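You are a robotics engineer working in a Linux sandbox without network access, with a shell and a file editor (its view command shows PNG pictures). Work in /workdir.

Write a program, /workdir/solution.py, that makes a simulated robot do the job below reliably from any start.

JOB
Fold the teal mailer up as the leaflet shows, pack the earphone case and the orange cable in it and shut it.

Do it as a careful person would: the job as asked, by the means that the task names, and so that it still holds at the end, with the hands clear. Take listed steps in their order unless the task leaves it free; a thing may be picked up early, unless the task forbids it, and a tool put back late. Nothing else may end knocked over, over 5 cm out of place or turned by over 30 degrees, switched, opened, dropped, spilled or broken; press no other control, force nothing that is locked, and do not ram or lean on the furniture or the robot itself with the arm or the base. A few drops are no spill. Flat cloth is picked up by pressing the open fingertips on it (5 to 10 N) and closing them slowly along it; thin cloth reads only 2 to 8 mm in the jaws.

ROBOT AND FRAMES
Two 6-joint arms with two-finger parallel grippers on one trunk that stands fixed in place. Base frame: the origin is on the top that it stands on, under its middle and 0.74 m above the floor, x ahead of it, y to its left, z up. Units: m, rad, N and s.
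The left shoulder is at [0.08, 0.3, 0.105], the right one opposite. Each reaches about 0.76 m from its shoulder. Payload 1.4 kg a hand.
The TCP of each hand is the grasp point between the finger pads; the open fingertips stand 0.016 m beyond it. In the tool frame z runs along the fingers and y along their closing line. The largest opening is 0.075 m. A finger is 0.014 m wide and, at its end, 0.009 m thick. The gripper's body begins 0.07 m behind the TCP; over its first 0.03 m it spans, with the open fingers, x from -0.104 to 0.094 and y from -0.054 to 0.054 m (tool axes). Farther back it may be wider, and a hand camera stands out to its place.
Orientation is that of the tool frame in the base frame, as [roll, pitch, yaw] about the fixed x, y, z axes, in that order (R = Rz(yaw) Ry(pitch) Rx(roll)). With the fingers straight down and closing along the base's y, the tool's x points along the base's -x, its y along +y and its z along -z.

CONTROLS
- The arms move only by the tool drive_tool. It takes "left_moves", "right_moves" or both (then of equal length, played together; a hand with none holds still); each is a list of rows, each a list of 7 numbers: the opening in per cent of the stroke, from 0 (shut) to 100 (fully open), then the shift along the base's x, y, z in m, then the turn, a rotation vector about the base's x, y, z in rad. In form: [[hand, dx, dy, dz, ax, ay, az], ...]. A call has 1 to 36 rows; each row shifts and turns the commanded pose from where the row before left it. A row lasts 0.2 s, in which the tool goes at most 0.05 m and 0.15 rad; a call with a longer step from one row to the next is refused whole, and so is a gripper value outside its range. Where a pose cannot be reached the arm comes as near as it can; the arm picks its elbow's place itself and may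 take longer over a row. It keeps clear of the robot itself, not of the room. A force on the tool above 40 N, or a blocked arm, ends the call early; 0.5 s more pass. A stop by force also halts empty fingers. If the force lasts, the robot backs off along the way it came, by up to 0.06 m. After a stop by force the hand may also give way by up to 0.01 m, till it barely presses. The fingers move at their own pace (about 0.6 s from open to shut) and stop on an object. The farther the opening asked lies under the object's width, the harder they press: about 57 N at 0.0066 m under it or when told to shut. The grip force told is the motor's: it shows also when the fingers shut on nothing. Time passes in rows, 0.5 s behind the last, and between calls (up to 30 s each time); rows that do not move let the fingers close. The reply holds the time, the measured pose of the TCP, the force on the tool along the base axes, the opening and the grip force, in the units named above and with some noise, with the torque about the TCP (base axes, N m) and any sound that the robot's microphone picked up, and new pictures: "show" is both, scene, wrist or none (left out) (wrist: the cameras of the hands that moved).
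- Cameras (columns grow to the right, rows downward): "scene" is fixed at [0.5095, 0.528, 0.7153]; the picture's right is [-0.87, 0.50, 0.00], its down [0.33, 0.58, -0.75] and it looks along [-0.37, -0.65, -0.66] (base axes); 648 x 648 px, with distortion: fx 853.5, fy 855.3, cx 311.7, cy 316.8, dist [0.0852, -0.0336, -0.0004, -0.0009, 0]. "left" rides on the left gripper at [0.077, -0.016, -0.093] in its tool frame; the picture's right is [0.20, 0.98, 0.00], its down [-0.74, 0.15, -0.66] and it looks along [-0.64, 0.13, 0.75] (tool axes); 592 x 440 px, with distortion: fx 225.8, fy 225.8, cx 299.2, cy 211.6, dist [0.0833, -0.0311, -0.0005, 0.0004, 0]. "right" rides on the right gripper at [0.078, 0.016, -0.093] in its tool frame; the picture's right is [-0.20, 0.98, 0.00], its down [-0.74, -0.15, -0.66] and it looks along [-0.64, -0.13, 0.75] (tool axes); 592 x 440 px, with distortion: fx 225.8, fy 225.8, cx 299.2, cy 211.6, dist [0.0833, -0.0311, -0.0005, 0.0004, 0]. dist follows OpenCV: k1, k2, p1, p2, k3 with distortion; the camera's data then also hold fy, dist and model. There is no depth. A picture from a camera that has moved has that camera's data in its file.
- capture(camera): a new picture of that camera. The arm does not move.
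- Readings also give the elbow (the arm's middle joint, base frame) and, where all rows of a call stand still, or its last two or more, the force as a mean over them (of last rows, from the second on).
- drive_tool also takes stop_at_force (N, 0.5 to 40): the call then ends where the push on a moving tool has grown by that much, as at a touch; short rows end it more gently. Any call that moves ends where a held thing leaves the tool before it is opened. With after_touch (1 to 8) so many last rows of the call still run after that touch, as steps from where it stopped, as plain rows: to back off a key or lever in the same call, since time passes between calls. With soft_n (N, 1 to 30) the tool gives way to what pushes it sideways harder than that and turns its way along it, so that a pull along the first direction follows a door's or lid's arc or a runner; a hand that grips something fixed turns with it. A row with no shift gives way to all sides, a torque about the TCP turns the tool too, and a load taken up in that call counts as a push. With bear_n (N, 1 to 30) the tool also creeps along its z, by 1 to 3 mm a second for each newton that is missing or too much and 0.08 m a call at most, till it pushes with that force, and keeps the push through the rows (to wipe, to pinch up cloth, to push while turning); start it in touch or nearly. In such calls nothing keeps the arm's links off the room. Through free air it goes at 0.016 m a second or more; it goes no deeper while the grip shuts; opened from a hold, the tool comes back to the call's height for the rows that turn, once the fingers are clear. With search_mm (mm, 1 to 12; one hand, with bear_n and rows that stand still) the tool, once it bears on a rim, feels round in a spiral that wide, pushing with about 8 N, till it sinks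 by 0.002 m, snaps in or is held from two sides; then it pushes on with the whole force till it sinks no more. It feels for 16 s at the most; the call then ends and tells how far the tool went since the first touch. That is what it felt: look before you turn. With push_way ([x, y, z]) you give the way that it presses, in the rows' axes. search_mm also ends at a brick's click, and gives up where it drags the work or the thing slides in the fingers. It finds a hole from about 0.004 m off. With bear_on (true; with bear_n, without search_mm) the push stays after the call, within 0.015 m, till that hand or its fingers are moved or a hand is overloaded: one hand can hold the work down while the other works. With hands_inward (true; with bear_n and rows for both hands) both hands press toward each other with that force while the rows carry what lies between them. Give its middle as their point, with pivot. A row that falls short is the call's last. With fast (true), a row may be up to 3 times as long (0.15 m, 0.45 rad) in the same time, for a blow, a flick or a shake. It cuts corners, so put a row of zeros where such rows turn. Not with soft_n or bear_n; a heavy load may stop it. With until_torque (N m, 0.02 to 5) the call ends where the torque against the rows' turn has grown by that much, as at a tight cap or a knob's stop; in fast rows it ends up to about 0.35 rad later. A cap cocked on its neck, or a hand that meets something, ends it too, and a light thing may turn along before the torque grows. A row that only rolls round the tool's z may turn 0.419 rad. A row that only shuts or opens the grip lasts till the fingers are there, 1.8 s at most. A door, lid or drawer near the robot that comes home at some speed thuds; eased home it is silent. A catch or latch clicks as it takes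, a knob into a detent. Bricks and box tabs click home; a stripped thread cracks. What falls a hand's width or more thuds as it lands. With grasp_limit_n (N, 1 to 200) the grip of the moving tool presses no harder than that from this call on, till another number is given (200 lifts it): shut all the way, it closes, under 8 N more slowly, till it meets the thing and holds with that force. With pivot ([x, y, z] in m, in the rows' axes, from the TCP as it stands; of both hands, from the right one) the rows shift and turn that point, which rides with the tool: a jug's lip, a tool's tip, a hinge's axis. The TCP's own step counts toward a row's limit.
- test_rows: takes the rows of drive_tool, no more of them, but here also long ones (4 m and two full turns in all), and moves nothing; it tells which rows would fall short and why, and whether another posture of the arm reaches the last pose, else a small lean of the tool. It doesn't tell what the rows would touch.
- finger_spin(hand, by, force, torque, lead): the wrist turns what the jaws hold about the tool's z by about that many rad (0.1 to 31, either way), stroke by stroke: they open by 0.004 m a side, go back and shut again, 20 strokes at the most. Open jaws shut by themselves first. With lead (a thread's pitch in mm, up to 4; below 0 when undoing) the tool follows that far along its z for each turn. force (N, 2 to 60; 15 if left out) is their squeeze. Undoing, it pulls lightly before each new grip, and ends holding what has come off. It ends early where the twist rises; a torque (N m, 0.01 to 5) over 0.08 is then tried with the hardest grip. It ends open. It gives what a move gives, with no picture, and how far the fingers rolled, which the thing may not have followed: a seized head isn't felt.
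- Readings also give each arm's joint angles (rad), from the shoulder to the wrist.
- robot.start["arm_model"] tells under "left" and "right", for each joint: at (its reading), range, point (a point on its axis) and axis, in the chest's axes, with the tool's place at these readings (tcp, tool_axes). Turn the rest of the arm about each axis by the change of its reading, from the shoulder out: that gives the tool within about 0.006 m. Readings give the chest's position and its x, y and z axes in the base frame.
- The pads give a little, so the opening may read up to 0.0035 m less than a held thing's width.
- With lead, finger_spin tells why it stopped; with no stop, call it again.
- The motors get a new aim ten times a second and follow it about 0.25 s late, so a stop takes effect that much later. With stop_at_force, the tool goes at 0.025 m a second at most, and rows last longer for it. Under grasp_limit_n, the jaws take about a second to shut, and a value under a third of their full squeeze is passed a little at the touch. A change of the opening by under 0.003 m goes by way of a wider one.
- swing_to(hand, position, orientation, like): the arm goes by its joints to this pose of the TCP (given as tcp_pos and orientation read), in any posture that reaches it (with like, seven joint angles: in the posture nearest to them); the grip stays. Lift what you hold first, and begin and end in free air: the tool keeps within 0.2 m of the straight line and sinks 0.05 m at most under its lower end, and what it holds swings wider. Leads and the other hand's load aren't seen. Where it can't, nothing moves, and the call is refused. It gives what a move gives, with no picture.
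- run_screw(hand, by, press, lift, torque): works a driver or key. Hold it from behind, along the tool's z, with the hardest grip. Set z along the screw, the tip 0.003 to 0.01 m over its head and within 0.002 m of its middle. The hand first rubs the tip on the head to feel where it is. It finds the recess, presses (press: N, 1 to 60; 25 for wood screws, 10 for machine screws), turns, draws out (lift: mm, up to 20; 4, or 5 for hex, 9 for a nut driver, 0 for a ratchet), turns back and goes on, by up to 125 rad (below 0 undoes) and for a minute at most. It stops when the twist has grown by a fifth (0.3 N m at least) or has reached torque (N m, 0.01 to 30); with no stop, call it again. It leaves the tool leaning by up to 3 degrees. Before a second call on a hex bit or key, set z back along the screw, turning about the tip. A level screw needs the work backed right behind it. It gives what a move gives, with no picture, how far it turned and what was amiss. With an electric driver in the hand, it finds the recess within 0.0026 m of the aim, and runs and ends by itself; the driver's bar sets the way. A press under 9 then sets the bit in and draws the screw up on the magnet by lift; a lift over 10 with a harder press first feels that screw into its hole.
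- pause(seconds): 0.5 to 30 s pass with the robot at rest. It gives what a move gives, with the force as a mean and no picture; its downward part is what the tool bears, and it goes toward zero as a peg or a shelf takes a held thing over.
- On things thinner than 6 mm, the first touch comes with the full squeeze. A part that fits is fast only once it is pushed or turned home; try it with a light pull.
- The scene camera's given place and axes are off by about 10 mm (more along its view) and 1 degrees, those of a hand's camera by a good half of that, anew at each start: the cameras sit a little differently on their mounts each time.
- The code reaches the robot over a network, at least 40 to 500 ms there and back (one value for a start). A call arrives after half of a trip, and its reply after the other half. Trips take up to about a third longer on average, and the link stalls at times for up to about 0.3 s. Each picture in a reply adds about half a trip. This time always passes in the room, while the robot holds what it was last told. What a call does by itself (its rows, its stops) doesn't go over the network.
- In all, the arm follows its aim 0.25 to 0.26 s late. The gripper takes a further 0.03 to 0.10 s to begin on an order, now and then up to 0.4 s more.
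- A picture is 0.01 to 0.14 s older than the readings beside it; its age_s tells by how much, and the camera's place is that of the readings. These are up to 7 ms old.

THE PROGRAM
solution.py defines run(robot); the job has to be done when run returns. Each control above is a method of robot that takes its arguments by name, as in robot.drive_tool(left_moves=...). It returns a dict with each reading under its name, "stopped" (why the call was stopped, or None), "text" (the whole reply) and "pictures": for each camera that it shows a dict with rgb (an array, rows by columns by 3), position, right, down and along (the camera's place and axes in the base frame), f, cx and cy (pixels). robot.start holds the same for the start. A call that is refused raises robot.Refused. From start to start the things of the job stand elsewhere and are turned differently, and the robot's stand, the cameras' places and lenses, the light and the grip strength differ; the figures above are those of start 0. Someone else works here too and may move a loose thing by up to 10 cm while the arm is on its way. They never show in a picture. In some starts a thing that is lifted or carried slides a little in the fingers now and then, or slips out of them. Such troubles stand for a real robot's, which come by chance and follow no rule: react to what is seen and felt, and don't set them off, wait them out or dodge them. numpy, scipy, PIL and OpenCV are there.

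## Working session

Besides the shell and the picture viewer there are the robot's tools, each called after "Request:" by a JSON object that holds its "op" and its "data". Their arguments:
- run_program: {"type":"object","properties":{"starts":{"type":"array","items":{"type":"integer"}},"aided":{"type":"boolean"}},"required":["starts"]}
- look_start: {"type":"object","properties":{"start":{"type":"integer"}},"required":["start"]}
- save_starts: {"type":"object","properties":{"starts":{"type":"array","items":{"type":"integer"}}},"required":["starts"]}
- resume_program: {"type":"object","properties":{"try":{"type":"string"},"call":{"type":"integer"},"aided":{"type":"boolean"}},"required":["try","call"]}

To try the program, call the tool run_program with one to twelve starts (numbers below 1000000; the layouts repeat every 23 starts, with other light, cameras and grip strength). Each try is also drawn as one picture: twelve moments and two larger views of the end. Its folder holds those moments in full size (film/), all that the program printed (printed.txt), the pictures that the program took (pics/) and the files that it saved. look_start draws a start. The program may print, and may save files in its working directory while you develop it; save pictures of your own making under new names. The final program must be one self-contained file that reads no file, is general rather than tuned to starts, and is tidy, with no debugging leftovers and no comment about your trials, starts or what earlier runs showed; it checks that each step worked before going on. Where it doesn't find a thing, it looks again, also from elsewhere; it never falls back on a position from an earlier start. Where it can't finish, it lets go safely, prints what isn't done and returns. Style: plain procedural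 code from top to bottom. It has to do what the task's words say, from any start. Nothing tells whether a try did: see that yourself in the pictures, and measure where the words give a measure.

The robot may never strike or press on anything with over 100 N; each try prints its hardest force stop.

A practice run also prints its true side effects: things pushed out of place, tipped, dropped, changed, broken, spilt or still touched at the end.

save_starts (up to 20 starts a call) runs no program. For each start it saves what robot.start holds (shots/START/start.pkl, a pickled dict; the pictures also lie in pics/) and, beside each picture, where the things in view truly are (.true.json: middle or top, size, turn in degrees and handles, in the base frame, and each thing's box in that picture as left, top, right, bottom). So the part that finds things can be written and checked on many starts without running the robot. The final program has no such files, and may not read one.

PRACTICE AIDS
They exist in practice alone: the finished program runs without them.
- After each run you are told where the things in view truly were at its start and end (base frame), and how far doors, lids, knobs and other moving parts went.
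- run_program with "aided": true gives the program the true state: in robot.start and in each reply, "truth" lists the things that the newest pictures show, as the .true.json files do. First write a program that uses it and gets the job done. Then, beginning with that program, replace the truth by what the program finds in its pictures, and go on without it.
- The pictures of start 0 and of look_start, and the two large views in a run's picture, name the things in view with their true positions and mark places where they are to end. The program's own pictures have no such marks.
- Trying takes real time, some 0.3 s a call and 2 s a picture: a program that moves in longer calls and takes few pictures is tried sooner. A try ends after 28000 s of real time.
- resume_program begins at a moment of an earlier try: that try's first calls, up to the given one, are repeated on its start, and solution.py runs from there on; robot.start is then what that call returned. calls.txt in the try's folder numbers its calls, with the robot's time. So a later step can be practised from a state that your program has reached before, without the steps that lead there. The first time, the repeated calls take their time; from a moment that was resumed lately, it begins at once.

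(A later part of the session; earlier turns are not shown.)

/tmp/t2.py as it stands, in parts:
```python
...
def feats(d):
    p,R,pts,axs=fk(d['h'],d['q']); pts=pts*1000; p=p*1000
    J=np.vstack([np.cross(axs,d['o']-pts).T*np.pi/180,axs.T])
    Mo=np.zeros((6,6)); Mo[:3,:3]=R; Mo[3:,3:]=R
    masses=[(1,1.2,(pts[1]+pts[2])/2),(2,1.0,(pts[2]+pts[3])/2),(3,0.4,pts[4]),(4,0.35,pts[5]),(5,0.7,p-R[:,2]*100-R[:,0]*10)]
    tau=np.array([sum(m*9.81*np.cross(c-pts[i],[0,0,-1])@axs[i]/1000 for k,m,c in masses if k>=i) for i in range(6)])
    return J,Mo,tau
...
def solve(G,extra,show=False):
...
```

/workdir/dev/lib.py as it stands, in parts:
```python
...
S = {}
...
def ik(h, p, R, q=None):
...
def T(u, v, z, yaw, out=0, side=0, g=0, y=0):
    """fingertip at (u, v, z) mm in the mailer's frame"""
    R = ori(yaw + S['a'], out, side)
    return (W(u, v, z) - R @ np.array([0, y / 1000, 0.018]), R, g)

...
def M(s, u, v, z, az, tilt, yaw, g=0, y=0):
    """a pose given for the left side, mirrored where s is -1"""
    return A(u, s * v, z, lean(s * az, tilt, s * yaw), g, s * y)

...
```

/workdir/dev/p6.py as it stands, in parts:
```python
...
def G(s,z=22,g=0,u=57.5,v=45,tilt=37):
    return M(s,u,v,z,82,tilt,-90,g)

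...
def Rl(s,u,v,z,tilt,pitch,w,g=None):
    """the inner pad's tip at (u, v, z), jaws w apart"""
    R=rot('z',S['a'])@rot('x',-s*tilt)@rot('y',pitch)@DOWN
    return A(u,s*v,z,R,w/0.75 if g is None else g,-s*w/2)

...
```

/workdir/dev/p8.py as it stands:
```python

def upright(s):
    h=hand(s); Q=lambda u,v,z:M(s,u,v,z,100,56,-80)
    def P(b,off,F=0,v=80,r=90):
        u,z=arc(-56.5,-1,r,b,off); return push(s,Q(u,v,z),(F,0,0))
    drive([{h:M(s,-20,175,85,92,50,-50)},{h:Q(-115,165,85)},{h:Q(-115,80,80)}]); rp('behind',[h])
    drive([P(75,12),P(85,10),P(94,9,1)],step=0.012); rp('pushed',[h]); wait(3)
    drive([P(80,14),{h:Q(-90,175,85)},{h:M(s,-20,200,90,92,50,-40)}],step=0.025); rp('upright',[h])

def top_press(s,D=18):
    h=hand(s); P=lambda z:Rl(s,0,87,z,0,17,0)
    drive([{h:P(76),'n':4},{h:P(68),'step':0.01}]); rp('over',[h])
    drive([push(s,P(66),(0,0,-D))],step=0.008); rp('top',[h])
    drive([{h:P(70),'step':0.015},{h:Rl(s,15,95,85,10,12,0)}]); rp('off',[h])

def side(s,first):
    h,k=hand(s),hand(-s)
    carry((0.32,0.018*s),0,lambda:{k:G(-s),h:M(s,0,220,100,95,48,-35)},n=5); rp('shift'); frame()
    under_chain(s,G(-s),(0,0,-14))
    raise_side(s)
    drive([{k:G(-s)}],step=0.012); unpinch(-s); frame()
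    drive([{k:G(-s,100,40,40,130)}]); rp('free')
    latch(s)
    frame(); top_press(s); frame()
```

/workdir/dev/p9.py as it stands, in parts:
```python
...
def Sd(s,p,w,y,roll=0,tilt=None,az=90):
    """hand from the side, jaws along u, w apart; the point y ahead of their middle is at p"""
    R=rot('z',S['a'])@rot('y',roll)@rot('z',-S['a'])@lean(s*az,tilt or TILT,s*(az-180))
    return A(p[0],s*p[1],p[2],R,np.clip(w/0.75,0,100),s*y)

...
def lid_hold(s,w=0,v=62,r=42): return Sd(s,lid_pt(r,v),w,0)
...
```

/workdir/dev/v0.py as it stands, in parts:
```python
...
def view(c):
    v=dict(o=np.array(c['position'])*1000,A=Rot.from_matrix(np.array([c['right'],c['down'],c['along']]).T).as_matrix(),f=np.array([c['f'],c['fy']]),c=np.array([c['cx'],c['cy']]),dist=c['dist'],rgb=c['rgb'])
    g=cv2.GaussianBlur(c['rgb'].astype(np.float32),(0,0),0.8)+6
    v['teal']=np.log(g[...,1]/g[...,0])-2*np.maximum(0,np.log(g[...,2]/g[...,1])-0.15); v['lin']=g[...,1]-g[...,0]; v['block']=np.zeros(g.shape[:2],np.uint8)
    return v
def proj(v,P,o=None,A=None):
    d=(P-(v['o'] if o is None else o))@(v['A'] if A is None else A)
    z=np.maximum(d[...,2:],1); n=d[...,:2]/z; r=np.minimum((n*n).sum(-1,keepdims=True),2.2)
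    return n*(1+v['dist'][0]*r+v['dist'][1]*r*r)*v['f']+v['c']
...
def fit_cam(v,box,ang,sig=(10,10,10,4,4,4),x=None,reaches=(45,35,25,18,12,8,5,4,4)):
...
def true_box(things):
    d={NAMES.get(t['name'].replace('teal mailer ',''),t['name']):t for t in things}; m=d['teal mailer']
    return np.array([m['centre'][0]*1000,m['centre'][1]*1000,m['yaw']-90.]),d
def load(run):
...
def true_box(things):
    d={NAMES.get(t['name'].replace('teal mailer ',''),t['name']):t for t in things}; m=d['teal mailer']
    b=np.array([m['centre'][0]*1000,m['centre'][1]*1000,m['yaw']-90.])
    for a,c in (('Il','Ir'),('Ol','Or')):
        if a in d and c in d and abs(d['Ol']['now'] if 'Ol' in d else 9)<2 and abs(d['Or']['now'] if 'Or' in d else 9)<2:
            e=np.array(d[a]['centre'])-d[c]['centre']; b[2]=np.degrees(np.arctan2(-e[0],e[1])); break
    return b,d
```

View /tmp/a.png

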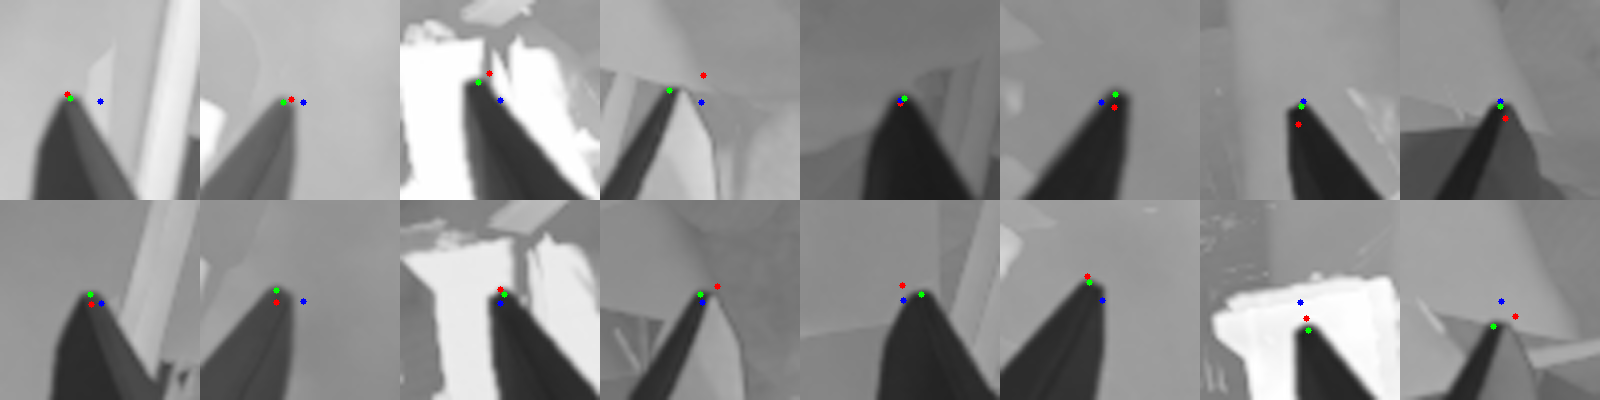

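```bash
cd /workdir; cat > /tmp/t4.py <<'E'
import sys; sys.path.insert(0,'/tmp')
from t2 import *
exec(open('/workdir/dev/p6.py').read()+open('/workdir/dev/p7.py').read()+open('/workdir/dev/p8.py').read()+open('/workdir/dev/p9.py').read())
S['c']=np.array([0.325,0,0]); S['a']=0
# shared flex
Hs=0;g=0;groups=sorted({(d['s'],d['h']) for d in D}); n=12*len(groups)+4
for d in D:
    if 44<=d['k']<48 or d['k'] in (8,9): continue
    A_=np.zeros((6,n)); j=groups.index((d['s'],d['h']))*12; A_[:,j:j+12]=np.c_[d['J'],d['M']]; A_[:,-4:]=(d['J']*d['tau'])[:,1:5]
    Wm=np.linalg.inv(np.linalg.inv(d['H']+np.eye(6)*1e-3)+d['J']@d['J'].T*0.15**2+np.eye(6)*0.01); Hs=Hs+A_.T@Wm@A_; g=g+A_.T@Wm@d['x']
th=np.linalg.solve(Hs+np.diag(np.r_[np.tile(np.r_[[2.5]*6,[4]*3,[.5]*3],len(groups)),[3]*4]**-2.),g); print('flex',th[-4:])
for i,gr in enumerate(groups): print(gr,np.round(th[12*i:12*i+12],1))
for h,s in (('left',1),('right',-1)):
    G_=[d for d in D if d['s']==16 and d['h']==h and not 44<=d['k']<48 and d['k'] not in(8,9)]
    th,res=solve(G_,lambda d:(d['J']*d['tau'])[:,1:4])
    for nm,P in dict(place=T(82,s*150,0,0),under=M(s,-170,105,12,90,66,10,100,37),hold=M(s,8,60,2,88,54,0),front=M(s,110,35,-28,74,64,0),bpress=M(s,-70,60,45,145,56,-90),pinch=G(s),fear=M(s,60,125,22,90,39,-90),bear=M(s,-60,125,18,90,55,-10),chain=M(s,12,220,15,90,58,0),roll=Rl(s,-8,70,50,14,20,30),latch=Rl(s,-11,85,35,-4,18,14),lid=lid_hold(s),tuck=Sd(s,(-40,5,190),75,37,-20)).items():
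        q,m=ik(h,*P[:2]); d=dict(h=h,q=q,o=P[0]*1000+P[1][:,2]*18); J,_,tau=feats(d); dq=th[:6]+np.r_[0,tau[1:4]*th[12:],0,0]
        print(h[0],nm,np.round(J@dq*[1,s,1,s,1,s],1),round(m,2))
E
python3 /tmp/t4.py; cat > /tmp/t5.py <<'E'
import sys; sys.path.insert(0,'/workdir/dev')
from v0 import *
import json
ims=[]
for s in range(23):
    st=pickle.load(open(f'/workdir/shots/{s}/start.pkl','rb')); v=view(st['pictures']['scene']); box,d=true_box(json.load(open(f'/workdir/shots/{s}/pics/000_scene.true.json'))['things'])
    f=fit_cam(v,box,{},sig=(10,10,10,1,1,1),reaches=(30,20,12,8,5,4,3,3))
    X,Y=np.meshgrid(np.arange(250,450,1.),np.arange(-600,600,2.),indexing='ij'); uv=proj(v,np.stack([X,Y,0*X],-1),*f['cam'])
    im=cv2.remap(v['rgb'],*uv.astype(np.float32).transpose(2,0,1),cv2.INTER_LINEAR); g=im.astype(float)+5
    red=np.log(g[...,0]/g[...,1])>0.45; beige=(np.abs(np.log(g[...,0]/g[...,1]))<0.2)&(g[...,1]>70)
    e=red[3:]&beige[:-3]; pts=[(Y[0,j],250+e[:,j].argmax()+3) for j in range(600) if e[:,j].any()]
    p=np.array(pts); k=np.abs(p[:,1]-np.median(p[:,1]))<12; c=np.polyfit(*p[k].T,1)
    print(s,'x0 %.0f deg %.1f n %d'%(c[1],np.degrees(c[0]),k.sum()),'y',p[k,0].min(),p[k,0].max(),f['n'],round(f['med'],2),np.round(f['x'],1))
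E
python3 /tmp/t5.py
```

```text
flex [0.0977 0.2004 0.2947 0.4589]
(3, 'left') [-0.  -1.1 -0.4 -0.7 -0.2 -1.7  1.8 -0.1 -2.7  0.4  0.4  0.1]
(3, 'right') [ 0.2  0.7 -2.3  1.5  1.6 -0.7  4.2  1.   0.8  0.3 -0.  -0.1]
(12, 'left') [-0.3  0.3 -1.8  1.4  0.5 -0.7 -1.2  3.   3.4 -0.4  0.1 -0.1]
(12, 'right') [-0.9 -1.3  0.6 -1.5 -2.2 -0.1 -0.2 -0.5 -4.6 -0.   0.4  0. ]
(16, 'left') [ 1.2 -2.8  2.  -3.9  1.6  0.4  3.3  2.1 -5.2 -0.3 -0.1 -0.1]
(16, 'right') [ 0.1 -2.9  2.4 -4.  -2.3 -1.9 -0.5  0.5 -4.9 -0.1 -0.4 -0.1]
(20, 'left') [-0.2 -2.2  1.5 -2.7 -1.5  3.4 -3.7  2.1  0.9  0.4 -0.1 -0.2]
(20, 'right') [ 1.3 -1.9  1.  -2.8  2.   4.8  3.1  0.2  0.1  0.3 -0.2  0.2]
l place [ 3.1 -4.1 -3.4  0.6 -3.1 -0.9] 0.45
l under [-5.4 -0.1 -5.8  0.4 -3.7 -0.2] 0.13
l hold [-5.4 -2.7 -2.8  0.8 -2.8 -0.5] 0.63
l front [-5.6 -5.7 -8.8  1.2 -2.3 -1.2] 0.42
l bpress [-2.3  1.1  7.2 -3.3 -2.   0.3] 0.33
l pinch [-0.4 -3.7 -1.   0.2 -2.9 -0.5] 0.78
l fear [ 0.  -2.6 -0.9  0.8 -3.  -0.6] 0.81
l bear [-4.7 -1.2 -5.4  1.3 -3.2 -0.7] 0.59
l chain [-5.7 -3.3 -8.4  2.2 -2.3 -1.6] 0.49
l roll [ 0.5 -2.6 -7.7  0.4 -3.2 -1.3] 0.18
l latch [ 2.1 -3.3 -7.7  0.  -3.2 -1.4] 0.06
l lid [-1.8 -1.4  0.3 -0.3 -3.5  0. ] 0.63
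l tuck [-2.8 -0.3  6.6 -2.1 -2.8  0.4] 0.75
r place [-1.5 -7.1 -5.4 -2.8 -1.1 -1.9] 0.45
r under [-9.4  0.   3.6 -3.  -5.3 -2. ] 0.13
r hold [-7.2 -2.4  5.5 -2.8 -3.5 -1.9] 0.63
r front [-3.6 -3.  -2.4 -2.9 -2.5 -0.7] 0.42
r bpress [-5.8 -0.8  1.3 -2.7 -0.5 -2.8] 0.33
r pinch [-4.2 -6.2 -0.2 -3.  -1.9 -2.1] 0.78
r fear [-2.9 -6.9  1.5 -2.7 -2.9 -2. ] 0.81
r bear [-4.1 -3.7  3.9 -2.5 -4.7 -1.5] 0.58
r chain [ 1.1 -4.6 -0.6 -1.3 -5.  -0.3] 0.49
r roll [-1.3 -6.5 -4.7 -3.5 -1.6 -1.2] 0.18
r latch [-1.6 -7.2 -6.8 -3.5 -0.7 -1.1] 0.06
r lid [-8.3 -2.4  3.2 -3.  -3.7 -2.3] 0.63
r tuck [-9.9  0.2  3.1 -2.8 -2.8 -2.8] 0.75
0 x0 364 deg 0.0 n 220 y -544.0 -2.0 255 0.23 [-2.9 -1.3 -1.6 -0.4 -0.1 -0.3]
1 x0 365 deg -0.0 n 274 y -308.0 482.0 377 0.19 [  6.4 -15.5  17.    0.   -0.8   0.3]
2 x0 365 deg -0.4 n 399 y -600.0 206.0 351 0.2 [ 4.7 12.7  3.2  0.  -0.4  0.6]
3 x0 365 deg -0.1 n 323 y -600.0 254.0 370 0.19 [ 8.7 11.6 10.  -0.6 -0.2 -1.3]
4 x0 364 deg -0.1 n 364 y -594.0 138.0 317 0.15 [-6.5 -3.9  3.7 -0.5  0.8  0.2]
5 x0 365 deg -0.2 n 282 y -582.0 332.0 301 0.2 [-10.2  -6.9  -3.5  -0.3   0.   -0.3]
6 x0 364 deg -0.0 n 257 y -426.0 194.0 378 0.23 [-4.6  1.4 -6.5 -0.   0.1 -0.7]
7 x0 365 deg -0.0 n 340 y -600.0 212.0 375 0.19 [-1.  -0.8 -7.3  0.  -0.1  1. ]
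8 x0 364 deg -0.1 n 414 y -600.0 262.0 361 0.19 [-10.   -0.3  -7.2   0.2   0.    0.4]
9 x0 366 deg -0.2 n 145 y -376.0 332.0 253 0.14 [-0.7 -0.3  1.7 -0.6  0.6 -1. ]
10 x0 366 deg -0.1 n 381 y -572.0 190.0 329 0.16 [-6.9 -2.5 -4.1 -0.5 -1.4 -0.6]
11 x0 365 deg -0.0 n 156 y -400.0 214.0 375 0.21 [6.1 0.2 9.  0.3 0.4 0.1]
12 x0 365 deg -0.3 n 320 y -574.0 76.0 275 0.17 [-0.3  0.2 -7.2 -0.2 -0.6 -1.1]
13 x0 366 deg -0.1 n 351 y -600.0 334.0 311 0.25 [-9.5 -4.8 -6.6  0.4 -0.1  0.1]
14 x0 366 deg 0.2 n 217 y -600.0 334.0 297 0.21 [ -9.6 -11.1  -4.5  -0.5   0.5  -1. ]
15 x0 365 deg 0.0 n 182 y -562.0 482.0 284 0.24 [ -0.3  -4.  -18.9   0.9  -0.6   0.1]
16 x0 365 deg 0.1 n 365 y -584.0 246.0 390 0.21 [ -8.1   2.8 -10.7   0.2  -0.3   0.3]
17 x0 315 deg -0.2 n 334 y -574.0 282.0 254 0.15 [-3.9 -6.9  2.1 -0.5  0.4  0.3]
18 x0 365 deg -0.1 n 353 y -600.0 112.0 354 0.19 [ 3.5  8.3  0.5  0.  -0.4 -1. ]
19 x0 365 deg -0.3 n 120 y -412.0 330.0 298 0.2 [-7.   4.6  0.2 -0.2 -0.2 -0.7]
20 x0 365 deg -0.1 n 327 y -600.0 334.0 257 0.16 [ 3.1  3.   5.7 -0.   0.3  0.6]
21 x0 365 deg 0.3 n 322 y -600.0 188.0 405 0.23 [ 9.   3.3  6.8 -0.2 -0.7 -0.6]
22 x0 365 deg 0.1 n 324 y -600.0 96.0 378 0.23 [-4.2 -7.1 -9.2  0.4 -0.3  1. ]
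```

```bash
cd /workdir; ls; ls dev; wc -l dev/*.py; cat dev/lib.py
```

```text
__pycache__
dev
pics
runs
shots
solution.py
start0
chk.py
col.pkl
col2.pkl
crop.py
dry.py
e1.py
e2.py
e3.py
e4.py
e5.py
e6.py
e7.py
e8.py
e9.py
fitcol.py
fitcol2.py
fitcol3.py
geo.py
geo0.py
lib.py
m.py
mk.sh
p1.py
p10.py
p2.py
p3.py
p4.py
p5.py
p6.py
p7.py
p8.py
p9.py
pr.sh
rect.py
sheet.py
spheres.pkl
tl.py
top.py
v0.py
    18 dev/chk.py
     7 dev/crop.py
    49 dev/dry.py
    21 dev/e1.py
    18 dev/e2.py
    17 dev/e3.py
    24 dev/e4.py
    19 dev/e5.py
    35 dev/e6.py
    21 dev/e7.py
    13 dev/e8.py
    19 dev/e9.py
    23 dev/fitcol.py
    39 dev/fitcol2.py
    26 dev/fitcol3.py
    65 dev/geo.py
    17 dev/geo0.py
   421 dev/lib.py
    29 dev/m.py
    15 dev/p1.py
    13 dev/p10.py
    35 dev/p2.py
    20 dev/p3.py
    60 dev/p4.py
    56 dev/p5.py
   181 dev/p6.py
   218 dev/p7.py
    24 dev/p8.py
   222 dev/p9.py
    18 dev/rect.py
    20 dev/sheet.py
    12 dev/tl.py
    16 dev/top.py
   109 dev/v0.py
  1900 total
import numpy as np, cv2, pickle
from scipy.spatial.transform import Rotation as Rot
np.set_printoptions(precision=4, suppress=True, linewidth=170)
HANDS = ('left', 'right')
DOWN = np.diag([-1.0, 1.0, -1.0])
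S = {}
LOG = []
SNAPS = {}

def rot(axis, deg):
    a = np.array({'x': [1, 0, 0], 'y': [0, 1, 0], 'z': [0, 0, 1]}[axis] if isinstance(axis, str) else axis, float)
    return Rot.from_rotvec(a / np.linalg.norm(a) * np.radians(deg)).as_matrix()

def pose(h, r=None):
    r = r or S['last']
    return np.array(r[h + '_tcp_pos']), Rot.from_euler('xyz', r[h + '_orientation']).as_matrix()

def begin(robot):
    S.update(robot=robot, last=robot.start, cmd={h: pose(h, robot.start) for h in HANDS},
             grip={h: min(100, robot.start[h + '_gripper_width'] / 0.075 * 100) for h in HANDS}, truth={}, n=0)
    for h in HANDS:
        if S['grip'][h] < 8: S['grip'][h] = 0
    note(robot.start)
    load_arms(robot.start) if 'arm_model' in robot.start else load_arms(ARMS0)
    if 'RESUME' in globals():
        import base64
        S.update(pickle.loads(base64.b64decode(RESUME)))

def snap():
    import copy
    SNAPS[S['n']] = copy.deepcopy({k: v for k, v in S.items() if k not in ('robot', 'last')})

def wait(t):
    S['n'] += 1
    r = note(S['robot'].pause(seconds=t)); snap()
    return r

def note(r):
    if 'left_tcp_pos' in r: S['last'] = r
    t = r.get('truth')
    if t:
        for x in (t['things'] if isinstance(t, dict) else t):
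            S['truth'][x['name'].replace('teal mailer ', '')] = dict(x, n=S['n'])
    LOG.append(r)
    return r

def rows_for(start, way, step, turn):
    """way: list of dict hand -> (p, R, grip[, rows])"""
    out = {h: [] for h in start}
    cur = dict(start)
    for w in way:
        n = w.get('n', 1)
        for h in start:
            if h in w:
                p, R = w[h][0], w[h][1]
                n = max(n, int(np.ceil(np.linalg.norm(p - cur[h][0]) / w.get('step', step) - 1e-6)), int(np.ceil(Rot.from_matrix(R @ cur[h][1].T).magnitude() / turn - 1e-6)))
        for h in start:
            p, R, g = w.get(h, cur[h])
            if g is None: g = cur[h][2]
            d = (np.array(p) - cur[h][0]) / n
            a = Rot.from_matrix(R @ cur[h][1].T).as_rotvec() / n
            out[h] += [[float(g)] + [float(x) for x in d] + [float(x) for x in a]] * n
            cur[h] = (np.array(p, float), R, g)
    return out, cur

def drive(way, step=0.04, turn=0.14, show=None, **kw):
    hs = [h for h in HANDS if any(h in w for w in way)]
    rows, cur = rows_for({h: (*S['cmd'][h], S['grip'][h]) for h in hs}, way, step, turn)
    n = len(rows[hs[0]])
    for i in range(0, n, 36):
        a = {h + '_moves': rows[h][i:i + 36] for h in hs}
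        if show and i + 36 >= n: a['show'] = show
        S['n'] += 1
        r = note(S['robot'].drive_tool(**a, **kw))
        if 'out of reach' in r['text']: print('REACH', [l for l in r['text'].split('\n') if 'out of reach' in l])
        if r['stopped'] or 'out of reach' in r['text']:
            print('STOPPED', r['stopped'])
            for h in hs:
                S['cmd'][h] = pose(h); S['grip'][h] = rows[h][i][0]
            snap()
            return r
    for h in hs:
        S['cmd'][h] = cur[h][:2]; S['grip'][h] = cur[h][2]
    snap()
    return r

def go(h, p, R=None, g=None, **kw):
    return drive([{h: (np.array(p, float), S['cmd'][h][1] if R is None else R, g)}], **kw)

def rep(tag, hs=HANDS):
    r = S['last']
    for h in hs:
        p, R = pose(h)
        print(f"[{S['n']}] {tag} t={r['t']:.1f} {h[0]} p={p*1000} err={np.round((p-S['cmd'][h][0])*1000,1)} rerr={np.round(np.degrees(Rot.from_matrix(R@S['cmd'][h][1].T).as_rotvec()),1)} F={r[h+'_wrist_force']} w={r[h+'_gripper_width']} q={np.round(r[h+'_joint angles'],2)}")

def angles(tag=''):
    T = S['truth']
    m = T.get('teal mailer', {})
    sh = lambda n: ''.join(w[0] for w in n.split())
    print('   ', tag, m.get('centre'), m.get('yaw'), m.get('tilt'), ' '.join(f"{sh(n)}={x['now']:.0f}" for n, x in sorted(T.items()) if 'now' in x and x['n'] == S['n'] and abs(x['now']) >= 0.5))

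def cap(c):
    S['n'] += 1
    r = note(S['robot'].capture(camera=c)); snap()
    return r

def save():
    pickle.dump(LOG, open('log.pkl', 'wb')); pickle.dump(SNAPS, open('snaps.pkl', 'wb'))

JOINTS = (0, 1, 3, 4, 5, 6)

def axis_turn(a, t):
    K = np.array([[0, -a[2], a[1]], [a[2], 0, -a[0]], [-a[1], a[0], 0]])
    return np.eye(3) + np.sin(t) * K + (1 - np.cos(t)) * K @ K

def load_arms(start):
    S['arm'] = {}
    for h in HANDS:
        m = start['arm_model'][h]
        o = np.array(start['chest position'])
        ax = np.array(m['axis'])[list(JOINTS)]
        S['arm'][h] = dict(at=np.array(m['at'])[list(JOINTS)], lim=np.array(m['range'])[list(JOINTS)], pt=np.array(m['point'])[list(JOINTS)] + o,
                           ax=ax / np.linalg.norm(ax, axis=1)[:, None], tcp=np.array(m['tcp']) + o, R=Rot.from_matrix(np.array(m['tool_axes']).T).as_matrix())

def fk(h, q):
    A = S['arm'][h]
    R, t = np.eye(3), np.zeros(3)
    pts, axs = [], []
    for i in range(6):
        pts.append(R @ A['pt'][i] + t); axs.append(R @ A['ax'][i])
        Ri = axis_turn(A['ax'][i], q[i] - A['at'][i])
        t = t + R @ (A['pt'][i] - Ri @ A['pt'][i]); R = R @ Ri
    return R @ A['tcp'] + t, R @ A['R'], np.array(pts), np.array(axs)

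def joints(h, r=None):
    return np.array((r or S['last'])[h + '_joint angles'])[list(JOINTS)]

def ik(h, p, R, q=None):
    A = S['arm'][h]
    if q is None:
        d = np.array(p)[:2] - A['pt'][0, :2] - 0.044 * R[:2, 0] - 0.17 * R[:2, 2]
        az = np.arctan2(d[1], d[0]); s = A['ax'][0, 2]
        q = np.array([az * s, 0.3, 1.5, 1.0, 1.57, 0.0])
    q = np.array(q, float)
    for _ in range(60):
        pp, RR, pts, axs = fk(h, q)
        e = np.r_[p - pp, 0.2 * Rot.from_matrix(R @ RR.T).as_rotvec()]
        if np.linalg.norm(e) < 1e-4: break
        J = np.vstack([np.cross(axs, pp - pts).T, 0.2 * axs.T])
        dq = np.linalg.solve(J.T @ J + 1e-5 * np.eye(6), J.T @ e)
        q += dq * min(1, 0.4 / np.abs(dq).max())
    margin = np.minimum(q - A['lim'][:, 0], A['lim'][:, 1] - q).min()
    return q, (margin if np.linalg.norm(e) < 1e-3 else -9)

def project(cam, P):
    d = np.asarray(P) - cam['position']
    z = d @ cam['along']
    x, y = d @ cam['right'] / z, d @ cam['down'] / z
    k1, k2, p1, p2, k3 = cam['dist']
    r = x * x + y * y
    g = 1 + k1 * r + k2 * r * r + k3 * r ** 3
    return np.stack([cam['f'] * (x * g + 2 * p1 * x * y + p2 * (r + 2 * x * x)) + cam['cx'], cam['fy'] * (y * g + p1 * (r + 2 * y * y) + 2 * p2 * x * y) + cam['cy']], -1)

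ARMS0 = {'arm_model': {'left': {'at': [0.00698, 0.44541, 0.0, 1.33186, 1.37881, 1.56155, 0.00628], 'range': [[-2.58309, 3.01942], [-1.53589, 2.05949], [0.0, 0.0], [0.03491, 3.05433], [-1.53589, 1.53589], [0.03491, 3.10669], [-2.05949, 2.05949]], 'point': [[0.06, 0.3, -0.0409], [0.08, 0.2998, 0.0], [0.08, 0.2998, 0.0], [0.1937, 0.2991, 0.2383], [0.4458, 0.2973, 0.2468], [0.4842, 0.2971, 0.1722], [0.4442, 0.297, 0.1375]], 'axis': [[0.0, 0.0, -1.0], [0.0069, 1.0, 0.0], [0.0, 0.0, 0.0], [0.0069, 1.0, 0.0], [0.0069, 1.0, 0.0], [0.9999, -0.0069, -0.0145], [0.0145, 0.0091, 0.9999]], 'slides': [False, False, False, False, False, False, False], 'tcp': [0.3983, 0.2959, 0.0072], 'tool_axes': [[-0.9999, 0.0007, 0.0145], [0.0005, 1.0, -0.0091], [-0.0145, -0.0091, -0.9999]]}, 'right': {'at': [0.00611, 0.46251, 0.0, 1.28282, 1.42262, 1.56608, 0.00803], 'range': [[-2.58309, 3.01942], [-1.53589, 2.05949], [0.0, 0.0], [0.03491, 3.05433], [-1.53589, 1.53589], [0.03491, 3.10669], [-2.05949, 2.05949]], 'point': [[0.06, -0.3, -0.0409], [0.08, -0.2999, 0.0], [0.08, -0.2999, 0.0], [0.1978, -0.2991, 0.2363], [0.4495, -0.2976, 0.2529], [0.487, -0.2974, 0.1779], [0.4466, -0.2975, 0.1436]], 'axis': [[0.0, 0.0, 1.0], [-0.0062, 1.0, 0.0], [0.0, 0.0, 0.0], [-0.0062, 1.0, 0.0], [-0.0062, 1.0, 0.0], [-0.9996, -0.0062, 0.0262], [-0.0263, 0.0045, -0.9996]], 'slides': [False, False, False, False, False, False, False], 'tcp': [0.3992, -0.2968, 0.0138], 'tool_axes': [[-0.9997, 0.0018, 0.0263], [0.0019, 1.0, 0.0045], [-0.0263, 0.0045, -0.9996]]}}, 'chest position': [-0.0, 0.0002, 0.1051]}

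def ori(yaw=0, out=0, side=0):
    """fingers down, turned by yaw; out leans the tips away from the camera side, side leans them to the left"""
    return rot('z', yaw) @ rot('y', -out) @ rot('x', side) @ DOWN

def quiet():
    import sys
    sys.stdout.flush()
    print(' ' * 3000)

def frame():
    m = S['truth']['teal mailer']
    S['c'] = np.array(m['centre'][:2] + [0.0]); S['a'] = m['yaw'] - 90

def W(u, v, z):
    return S['c'] + rot('z', S['a']) @ np.array([u, v, z]) / 1000

def T(u, v, z, yaw, out=0, side=0, g=0, y=0):
    """fingertip at (u, v, z) mm in the mailer's frame"""
    R = ori(yaw + S['a'], out, side)
    return (W(u, v, z) - R @ np.array([0, y / 1000, 0.018]), R, g)

def tip(h):
    p, R = pose(h)
    return rot('z', -S['a']) @ (p + R[:, 2] * 0.018 - S['c']) * 1000

def rp(tag, hs=HANDS):
    r = S['last']
    print(f"[{S['n']}] {tag}", *[f"{h[0]} tip={np.round(tip(h))} e={np.round(rot('z',-S['a'])@(pose(h)[0]-S['cmd'][h][0])*1000)} w={r[h+'_gripper_width']*1000:.1f}" for h in hs], end='')
    angles()
    for l in r['text'].split('\n'):
        if not l.startswith(('left', 'right', 'chest', 't:', 'pictures', 'truth', 'stops so')): print('      >', l[:150])

def rays(cam, uv):
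    K = np.array([[cam['f'], 0, cam['cx']], [0, cam['fy'], cam['cy']], [0, 0, 1]])
    n = cv2.undistortPoints(np.array(uv, float).reshape(-1, 1, 2), K, np.array(cam['dist'], float)).reshape(-1, 2)
    return n[:, :1] * cam['right'] + n[:, 1:] * cam['down'] + cam['along']

KP = np.array([80.0, 80.0, 80.0, 10.0, 10.0, 10.0])

def loaded(h, pose_, F):
    """the command under which the tool stands at pose_ and pushes with F (mailer frame) at its tip"""
    p, R, g = pose_
    q, m = ik(h, p, R)
    _, _, pts, axs = fk(h, q)
    tau = np.cross(axs, p + 0.018 * R[:, 2] - pts) @ (rot('z', S['a']) @ np.array(F, float))
    p2, R2, _, _ = fk(h, q + tau / KP)
    return p2, R2, g

def aim(zdir, xhint):
    """tool axes from the fingers' direction and a hint for the camera side, both in the mailer's frame"""
    z = np.array(zdir, float); z /= np.linalg.norm(z)
    x = np.array(xhint, float); x -= z * (x @ z); x /= np.linalg.norm(x)
    return rot('z', S['a']) @ np.c_[x, np.cross(z, x), z]

def A(u, v, z, R, g=0, y=0):
    return (W(u, v, z) - R @ np.array([0, y / 1000, 0.018]), R, g)

def qerr(h):
    q = joints(h); qc, _ = ik(h, *S['cmd'][h], q)
    p, R, pts, axs = fk(h, q)
    Jv = np.cross(axs, p + 0.018 * R[:, 2] - pts)
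    w = np.array([.3, .3, .3, 1, 3, 3])
    F = np.linalg.lstsq(Jv * w[:, None], KP * (qc - q) * w, rcond=None)[0]
    return np.round(KP * (qc - q), 2), np.round(rot('z', -S['a']) @ F, 1)

SPH = np.array([[1.0, -0.047, -0.041, 0.075, 0.04], [1.0, -0.012, 0.003, 0.165, 0.035], [1.0, -0.001, 0.002, 0.211, 0.038], [1.0, -0.003, -0.006, 0.252, 0.044], [2.0, -0.016, -0.031, -0.002, 0.033], [2.0, -0.054, 0.001, -0.063, 0.039], [2.0, -0.081, 0.003, -0.065, 0.04], [2.0, -0.069, -0.0, 0.001, 0.037], [3.0, -0.046, -0.003, -0.142, 0.028], [3.0, -0.019, 0.017, -0.099, 0.017], [3.0, -0.04, -0.055, -0.095, 0.008], [3.0, -0.098, -0.029, -0.087, 0.012], [3.0, 0.007, 0.04, -0.1, 0.014], [3.0, -0.076, 0.006, -0.026, 0.011], [3.0, -0.038, 0.012, -0.008, 0.008], [3.0, 0.028, -0.01, -0.121, 0.008], [3.0, 0.091, -0.029, -0.109, 0.008]])

def link_frames(h, q):
    p, R, pts, axs = fk(h, q); s = 1 if h == 'left' else -1
    def F(o, z, y):
        z = z / np.linalg.norm(z); y = y - z * (y @ z); y /= np.linalg.norm(y); return np.c_[np.cross(y, z), y * s, z, o]
    return np.array([F(pts[1], pts[2] - pts[1], axs[1]), F(pts[2], pts[3] - pts[2], axs[1]), F(pts[3], axs[4] * np.sign(axs[4] @ np.cross(axs[1], pts[4] - pts[3])), axs[1]), np.c_[R[:, 0], R[:, 1] * s, R[:, 2], p]])

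def spheres(h, q):
    F = link_frames(h, q)[SPH[:, 0].astype(int)]
    return np.einsum('kij,kj->ki', F[..., :3], SPH[:, 1:4]) + F[..., 3]

def self_gap(q, g=None):
    a, b = spheres('left', q['left']), spheres('right', q['right'])
    d = np.linalg.norm(a[:, None] - b, axis=-1) - SPH[:, 4][:, None] - SPH[:, 4]
    i = np.unravel_index(d.argmin(), d.shape)
    return d.min() - 0.004, 'L%d-R%d' % i

def gap(l, r):
    (ql, ml), (qr, mr) = ik('left', *l[:2]), ik('right', *r[:2])
    g = self_gap({'left': ql, 'right': qr})
    return round(g[0] * 1000), g[1], round(ml, 2), round(mr, 2)

def blank_panels():
    """name -> (parent, hinge point, hinge axis, outline), flat, in mm; l is the +v side"""
    box = lambda u0, u1, v0, v1: [(u0, v0), (u1, v0), (u1, v1), (u0, v1)]
    P = {'base': (None, (0, 0), (0, 1), box(-56.5, 56.5, -93.3, 93.3)),
         'F': ('base', (56.5, 0), (0, -1), [(56.5, -90), (118.7, -90), (118.7, -11), (111, -8), (108, 0), (111, 8), (118.7, 11), (118.7, 90), (56.5, 90)]),
         'B': ('base', (-56.5, 0), (0, 1), box(-119.2, -56.5, -90, 90)),
         'L': ('B', (-119.2, 0), (0, 1), box(-229.1, -119.2, -82, 82)),
         'T': ('L', (-229.1, 0), (0, 1), [(-229.1, -77), (-229.1, 77), (-268, 76), (-280, 71), (-285, 58), (-285, -58), (-280, -71), (-268, -76)])}
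    for n, s in (('l', 1), ('r', -1)):
        m = lambda pts, k=1: [(k * u, s * v) for u, v in pts]
        ear = [(58.5, 90), (116, 90), (114.5, 118), (101, 142), (62.5, 142), (58.5, 138)]
        P['EF' + n] = ('F', (0, s * 90), (s, 0), m(ear))
        P['EB' + n] = ('B', (0, s * 90), (s, 0), m(ear, -1))
        P['O' + n] = ('base', (0, s * 93.3), (s, 0), m(box(-57, 57, 93.3, 156.3)))
        P['C' + n] = ('O' + n, (0, s * 156.3), (s, 0), m(box(-53.5, 53.5, 156.3, 163.2)))
        P['I' + n] = ('C' + n, (0, s * 163.2), (s, 0), m([(-53, 163.2), (53, 163.2), (50, 224), (-50, 224)]))
        P['W' + n] = ('L', (0, s * 82), (s, 0), m([(-121, 82), (-124, 95), (-131, 108), (-146, 123), (-168, 135), (-203, 135), (-222, 82)]))
    return P

PANELS = blank_panels()

def fold(ang):
    """name -> (R, t) that carry flat points (mm) to their folded place"""
    out = {}
    for n, (par, o, ax, _) in PANELS.items():
        R0, t0 = out[par] if par else (np.eye(3), np.zeros(3))
        o = np.array([*o, 1.5]); R = axis_turn(np.array([*ax, 0.0]), np.radians(ang.get(n, 0)))
        out[n] = (R0 @ R, t0 + R0 @ (o - R @ o))
    return out

NAMES = {'front wall': 'F', 'back wall': 'B', 'lid': 'L', 'tuck flap': 'T'}
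for _a, _n in (('right', 'l'), ('left', 'r')):
    NAMES.update({f'{_a} front ear': 'EF' + _n, f'{_a} back ear': 'EB' + _n, f'{_a} outer wall': 'O' + _n, f'{_a} wall top': 'C' + _n, f'{_a} inner wall': 'I' + _n, f'{_a} lid wing': 'W' + _n})

def angles(tag=''):
    T = S['truth']
    m = T.get('teal mailer', {})
    print('  ', np.round(np.array(m.get('centre')) * 1000).astype(int).tolist(), m.get('yaw'), m.get('tilt'), ' '.join(f"{NAMES.get(n, n)}={x['now']:.0f}" for n, x in sorted(T.items(), key=lambda k: NAMES.get(k[0], k[0])) if 'now' in x and x['n'] == S['n'] and abs(x['now']) >= 1.5))

def frame():
    if 'DRY' in globals() and S['n']: return
    m = S['truth']['teal mailer']
    S['c'] = np.array(m['centre'][:2] + [0.0]); S['a'] = m['yaw'] - 90

def rp(tag, hs=HANDS):
    r = S['last']
    I = lambda x: ','.join(str(int(round(k))) for k in x)
    print(f"[{S['n']}] {tag}", *[f"{h[0]}({I(tip(h))}) e({I(rot('z',-S['a'])@(pose(h)[0]-S['cmd'][h][0])*1000)}) w{r[h+'_gripper_width']*1000:.0f}" for h in hs], end='')
    angles()
    for l in r['text'].split('\n'):
        if l and not l.startswith(('left', 'right', 'chest', 't:', 'pictures', 'truth', 'stops so')): print('      >', l[:150])

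def hold(h, P, force=18, up=25):
    """P(z) is the pose with the fingertips at height z"""
    drive([{h: P(up)}, {h: P(2), 'step': 0.008}, {h: loaded(h, P(2), [0, 0, -force]), 'step': 0.008}])

def unhold(h, P, up=40):
    drive([{h: P(4), 'step': 0.015}, {h: P(up)}])

def arc(hinge, sign, r, deg, off=0):
    """a point r along a panel that stands at deg, off behind its outer face; sign is the way it lies when flat"""
    c, s = np.cos(np.radians(deg)), np.sin(np.radians(deg))
    return hinge + sign * (r * c + off * s), 1.5 + r * s - off * c

def lean(az, tilt, yaw):
    """hand at yaw, then leaned by tilt so that its back goes toward azimuth az (mailer frame)"""
    return rot('z', S['a']) @ rot([-np.sin(np.radians(az)), np.cos(np.radians(az)), 0], tilt) @ rot('z', yaw) @ DOWN

def push_arc(hinge, sign, v, r, deg, off, R, k=0.55, g=0, y=0, fmax=None):
    """the command that holds a wall at deg with the fingertip"""
    u, z = arc(hinge, sign, r, deg, off)
    f = k * np.radians(0.46 * deg + 5) / (r / 1000) * min(1, deg / 20)
    if fmax is not None: f = fmax
    c, s = np.cos(np.radians(deg)), np.sin(np.radians(deg))
    return A(u, v, z, R, g, y), [-sign * s * f, 0, c * f]

def M(s, u, v, z, az, tilt, yaw, g=0, y=0):
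    """a pose given for the left side, mirrored where s is -1"""
    return A(u, s * v, z, lean(s * az, tilt, s * yaw), g, s * y)

def wall_force(sign, deg, r, k=0.5, bias=0.0):
    f = k * np.radians(0.46 * deg + 5) / (r / 1000) * min(1, deg / 20)
    c, s = np.cos(np.radians(deg)), np.sin(np.radians(deg))
    return f * (np.array([-sign * s, 0, c]) - bias * np.array([sign * c, 0, s]))

def on(panel, ang, u, v, off=0):
    """the place (mailer frame, mm) of a flat point, off under the panel's outer face, and the panel's inner normal"""
    R, t = fold(ang)[panel]
    return R @ np.array([u, v, -off]) + t, R[:, 2]

def spring(k, deg, r):
    return k * np.radians(0.46 * deg + 5) / (r / 1000) * min(1, max(deg, 0) / 20)

def hand(s):
    return 'left' if s > 0 else 'right'

def push(s, P, F):
    return {hand(s): loaded(hand(s), P, np.array(F) * [1, s, 1])}

def D(s, p, zdir, xhint, g=0, y=0):
    m = np.array([1, s, 1])
    return A(*(np.array(p) * m), aim(np.array(zdir) * m, np.array(xhint) * m), g, s * y)

def rolled(s, P, deg):
    """the pose P after the box has been tipped about the base's edge on side s, the other side going up"""
    o = W(0, s * 94.5, 0); R = rot(rot('z', S['a'])[:, 0], -s * deg)
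    return o + R @ (P[0] - o), R @ P[1], P[2]

def drive(way, step=0.04, turn=0.14, show=None, **kw):
    want = {h: (*S['cmd'][h], S['grip'][h]) for h in HANDS}
    plan = []
    for w in way:
        hs = [h for h in HANDS if h in w]
        rows, cur = rows_for({h: want[h] for h in HANDS}, [w], step, turn)
        for i in range(len(rows['left'])):
            for h in hs:
                r = rows[h][i]; want[h] = (want[h][0] + r[1:4], Rot.from_rotvec(r[4:]).as_matrix() @ want[h][1], r[0])
            plan.append(dict(want))
    moved = [h for h in HANDS if any(h in w for w in way)]
    S['heard'] = ''; tries = 0
    while plan:
        rows = {h: [] for h in moved}; cur = {h: (*S['cmd'][h], S['grip'][h]) for h in moved}; ends = []
        for w in plan:
            more, new = rows_for(cur, [w], 0.045 if ends else 0.015, 0.145)
            if len(rows[moved[0]]) + len(more[moved[0]]) > 36: break
            for h in moved: rows[h] += more[h]
            cur = new; ends.append(len(rows[moved[0]]))
        a = {h + '_moves': rows[h] for h in moved}
        if show and len(ends) == len(plan): a['show'] = show
        S['n'] += 1
        r = note(S['robot'].drive_tool(**a, **kw))
        S['heard'] += r.get('heard') or ''
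        if 'out of reach' in r['text']: print('REACH', [l for l in r['text'].split('\n') if 'out of reach' in l])
        if r['stopped'] or 'out of reach' in r['text']:
            print('STOPPED', r['stopped'])
            for h in (HANDS if r['stopped'] else moved): S['cmd'][h] = pose(h)
            tries += 1
            if r['stopped'] and 'held thing' in r['stopped'] and tries < 5:
                row = int(r['stopped'].split('row ')[1].split()[0])
                plan = plan[min(np.searchsorted(ends, row), len(plan) - 1):]; moved = list(HANDS)
                snap(); continue
            for h in moved: S['grip'][h] = rows[h][0][0]
            snap()
            return r
        for h in moved:
            S['cmd'][h] = cur[h][:2]; S['grip'][h] = cur[h][2]
        plan = plan[len(ends):]
        snap()
    return r

def true_angles(things):
    out = {}; by = {NAMES.get(x['name'].replace('teal mailer ', ''), x['name']): x for x in things}
    for n, x in by.items():
        if 'now' in x: out[n] = x['now']
    m = by.get('teal mailer')
    for w in 'FB':
        for e in (f'E{w}l', f'E{w}r'):
            if w not in out and e in by and m:
                d = rot('z', 90 - m['yaw']) @ (np.array(by[e]['pivot']) - m['centre'])
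                a = rot('z', 90 - m['yaw']) @ by[e]['axis']; a = a * np.sign(a[2])
                out[w] = np.degrees(np.arctan2(a[2], a[0] * (1 if w == 'F' else -1)))
    return out

def angles(tag=''):
    T = S['truth']
    m = T.get('teal mailer', {})
    a = true_angles([x for x in T.values() if x['n'] == S['n']])
    print('  ', np.round(np.array(m.get('centre')) * 1000).astype(int).tolist(), m.get('yaw'), m.get('tilt'), ' '.join(f"{n}={x:.0f}" for n, x in sorted(a.items()) if abs(x) >= 1.5))
```

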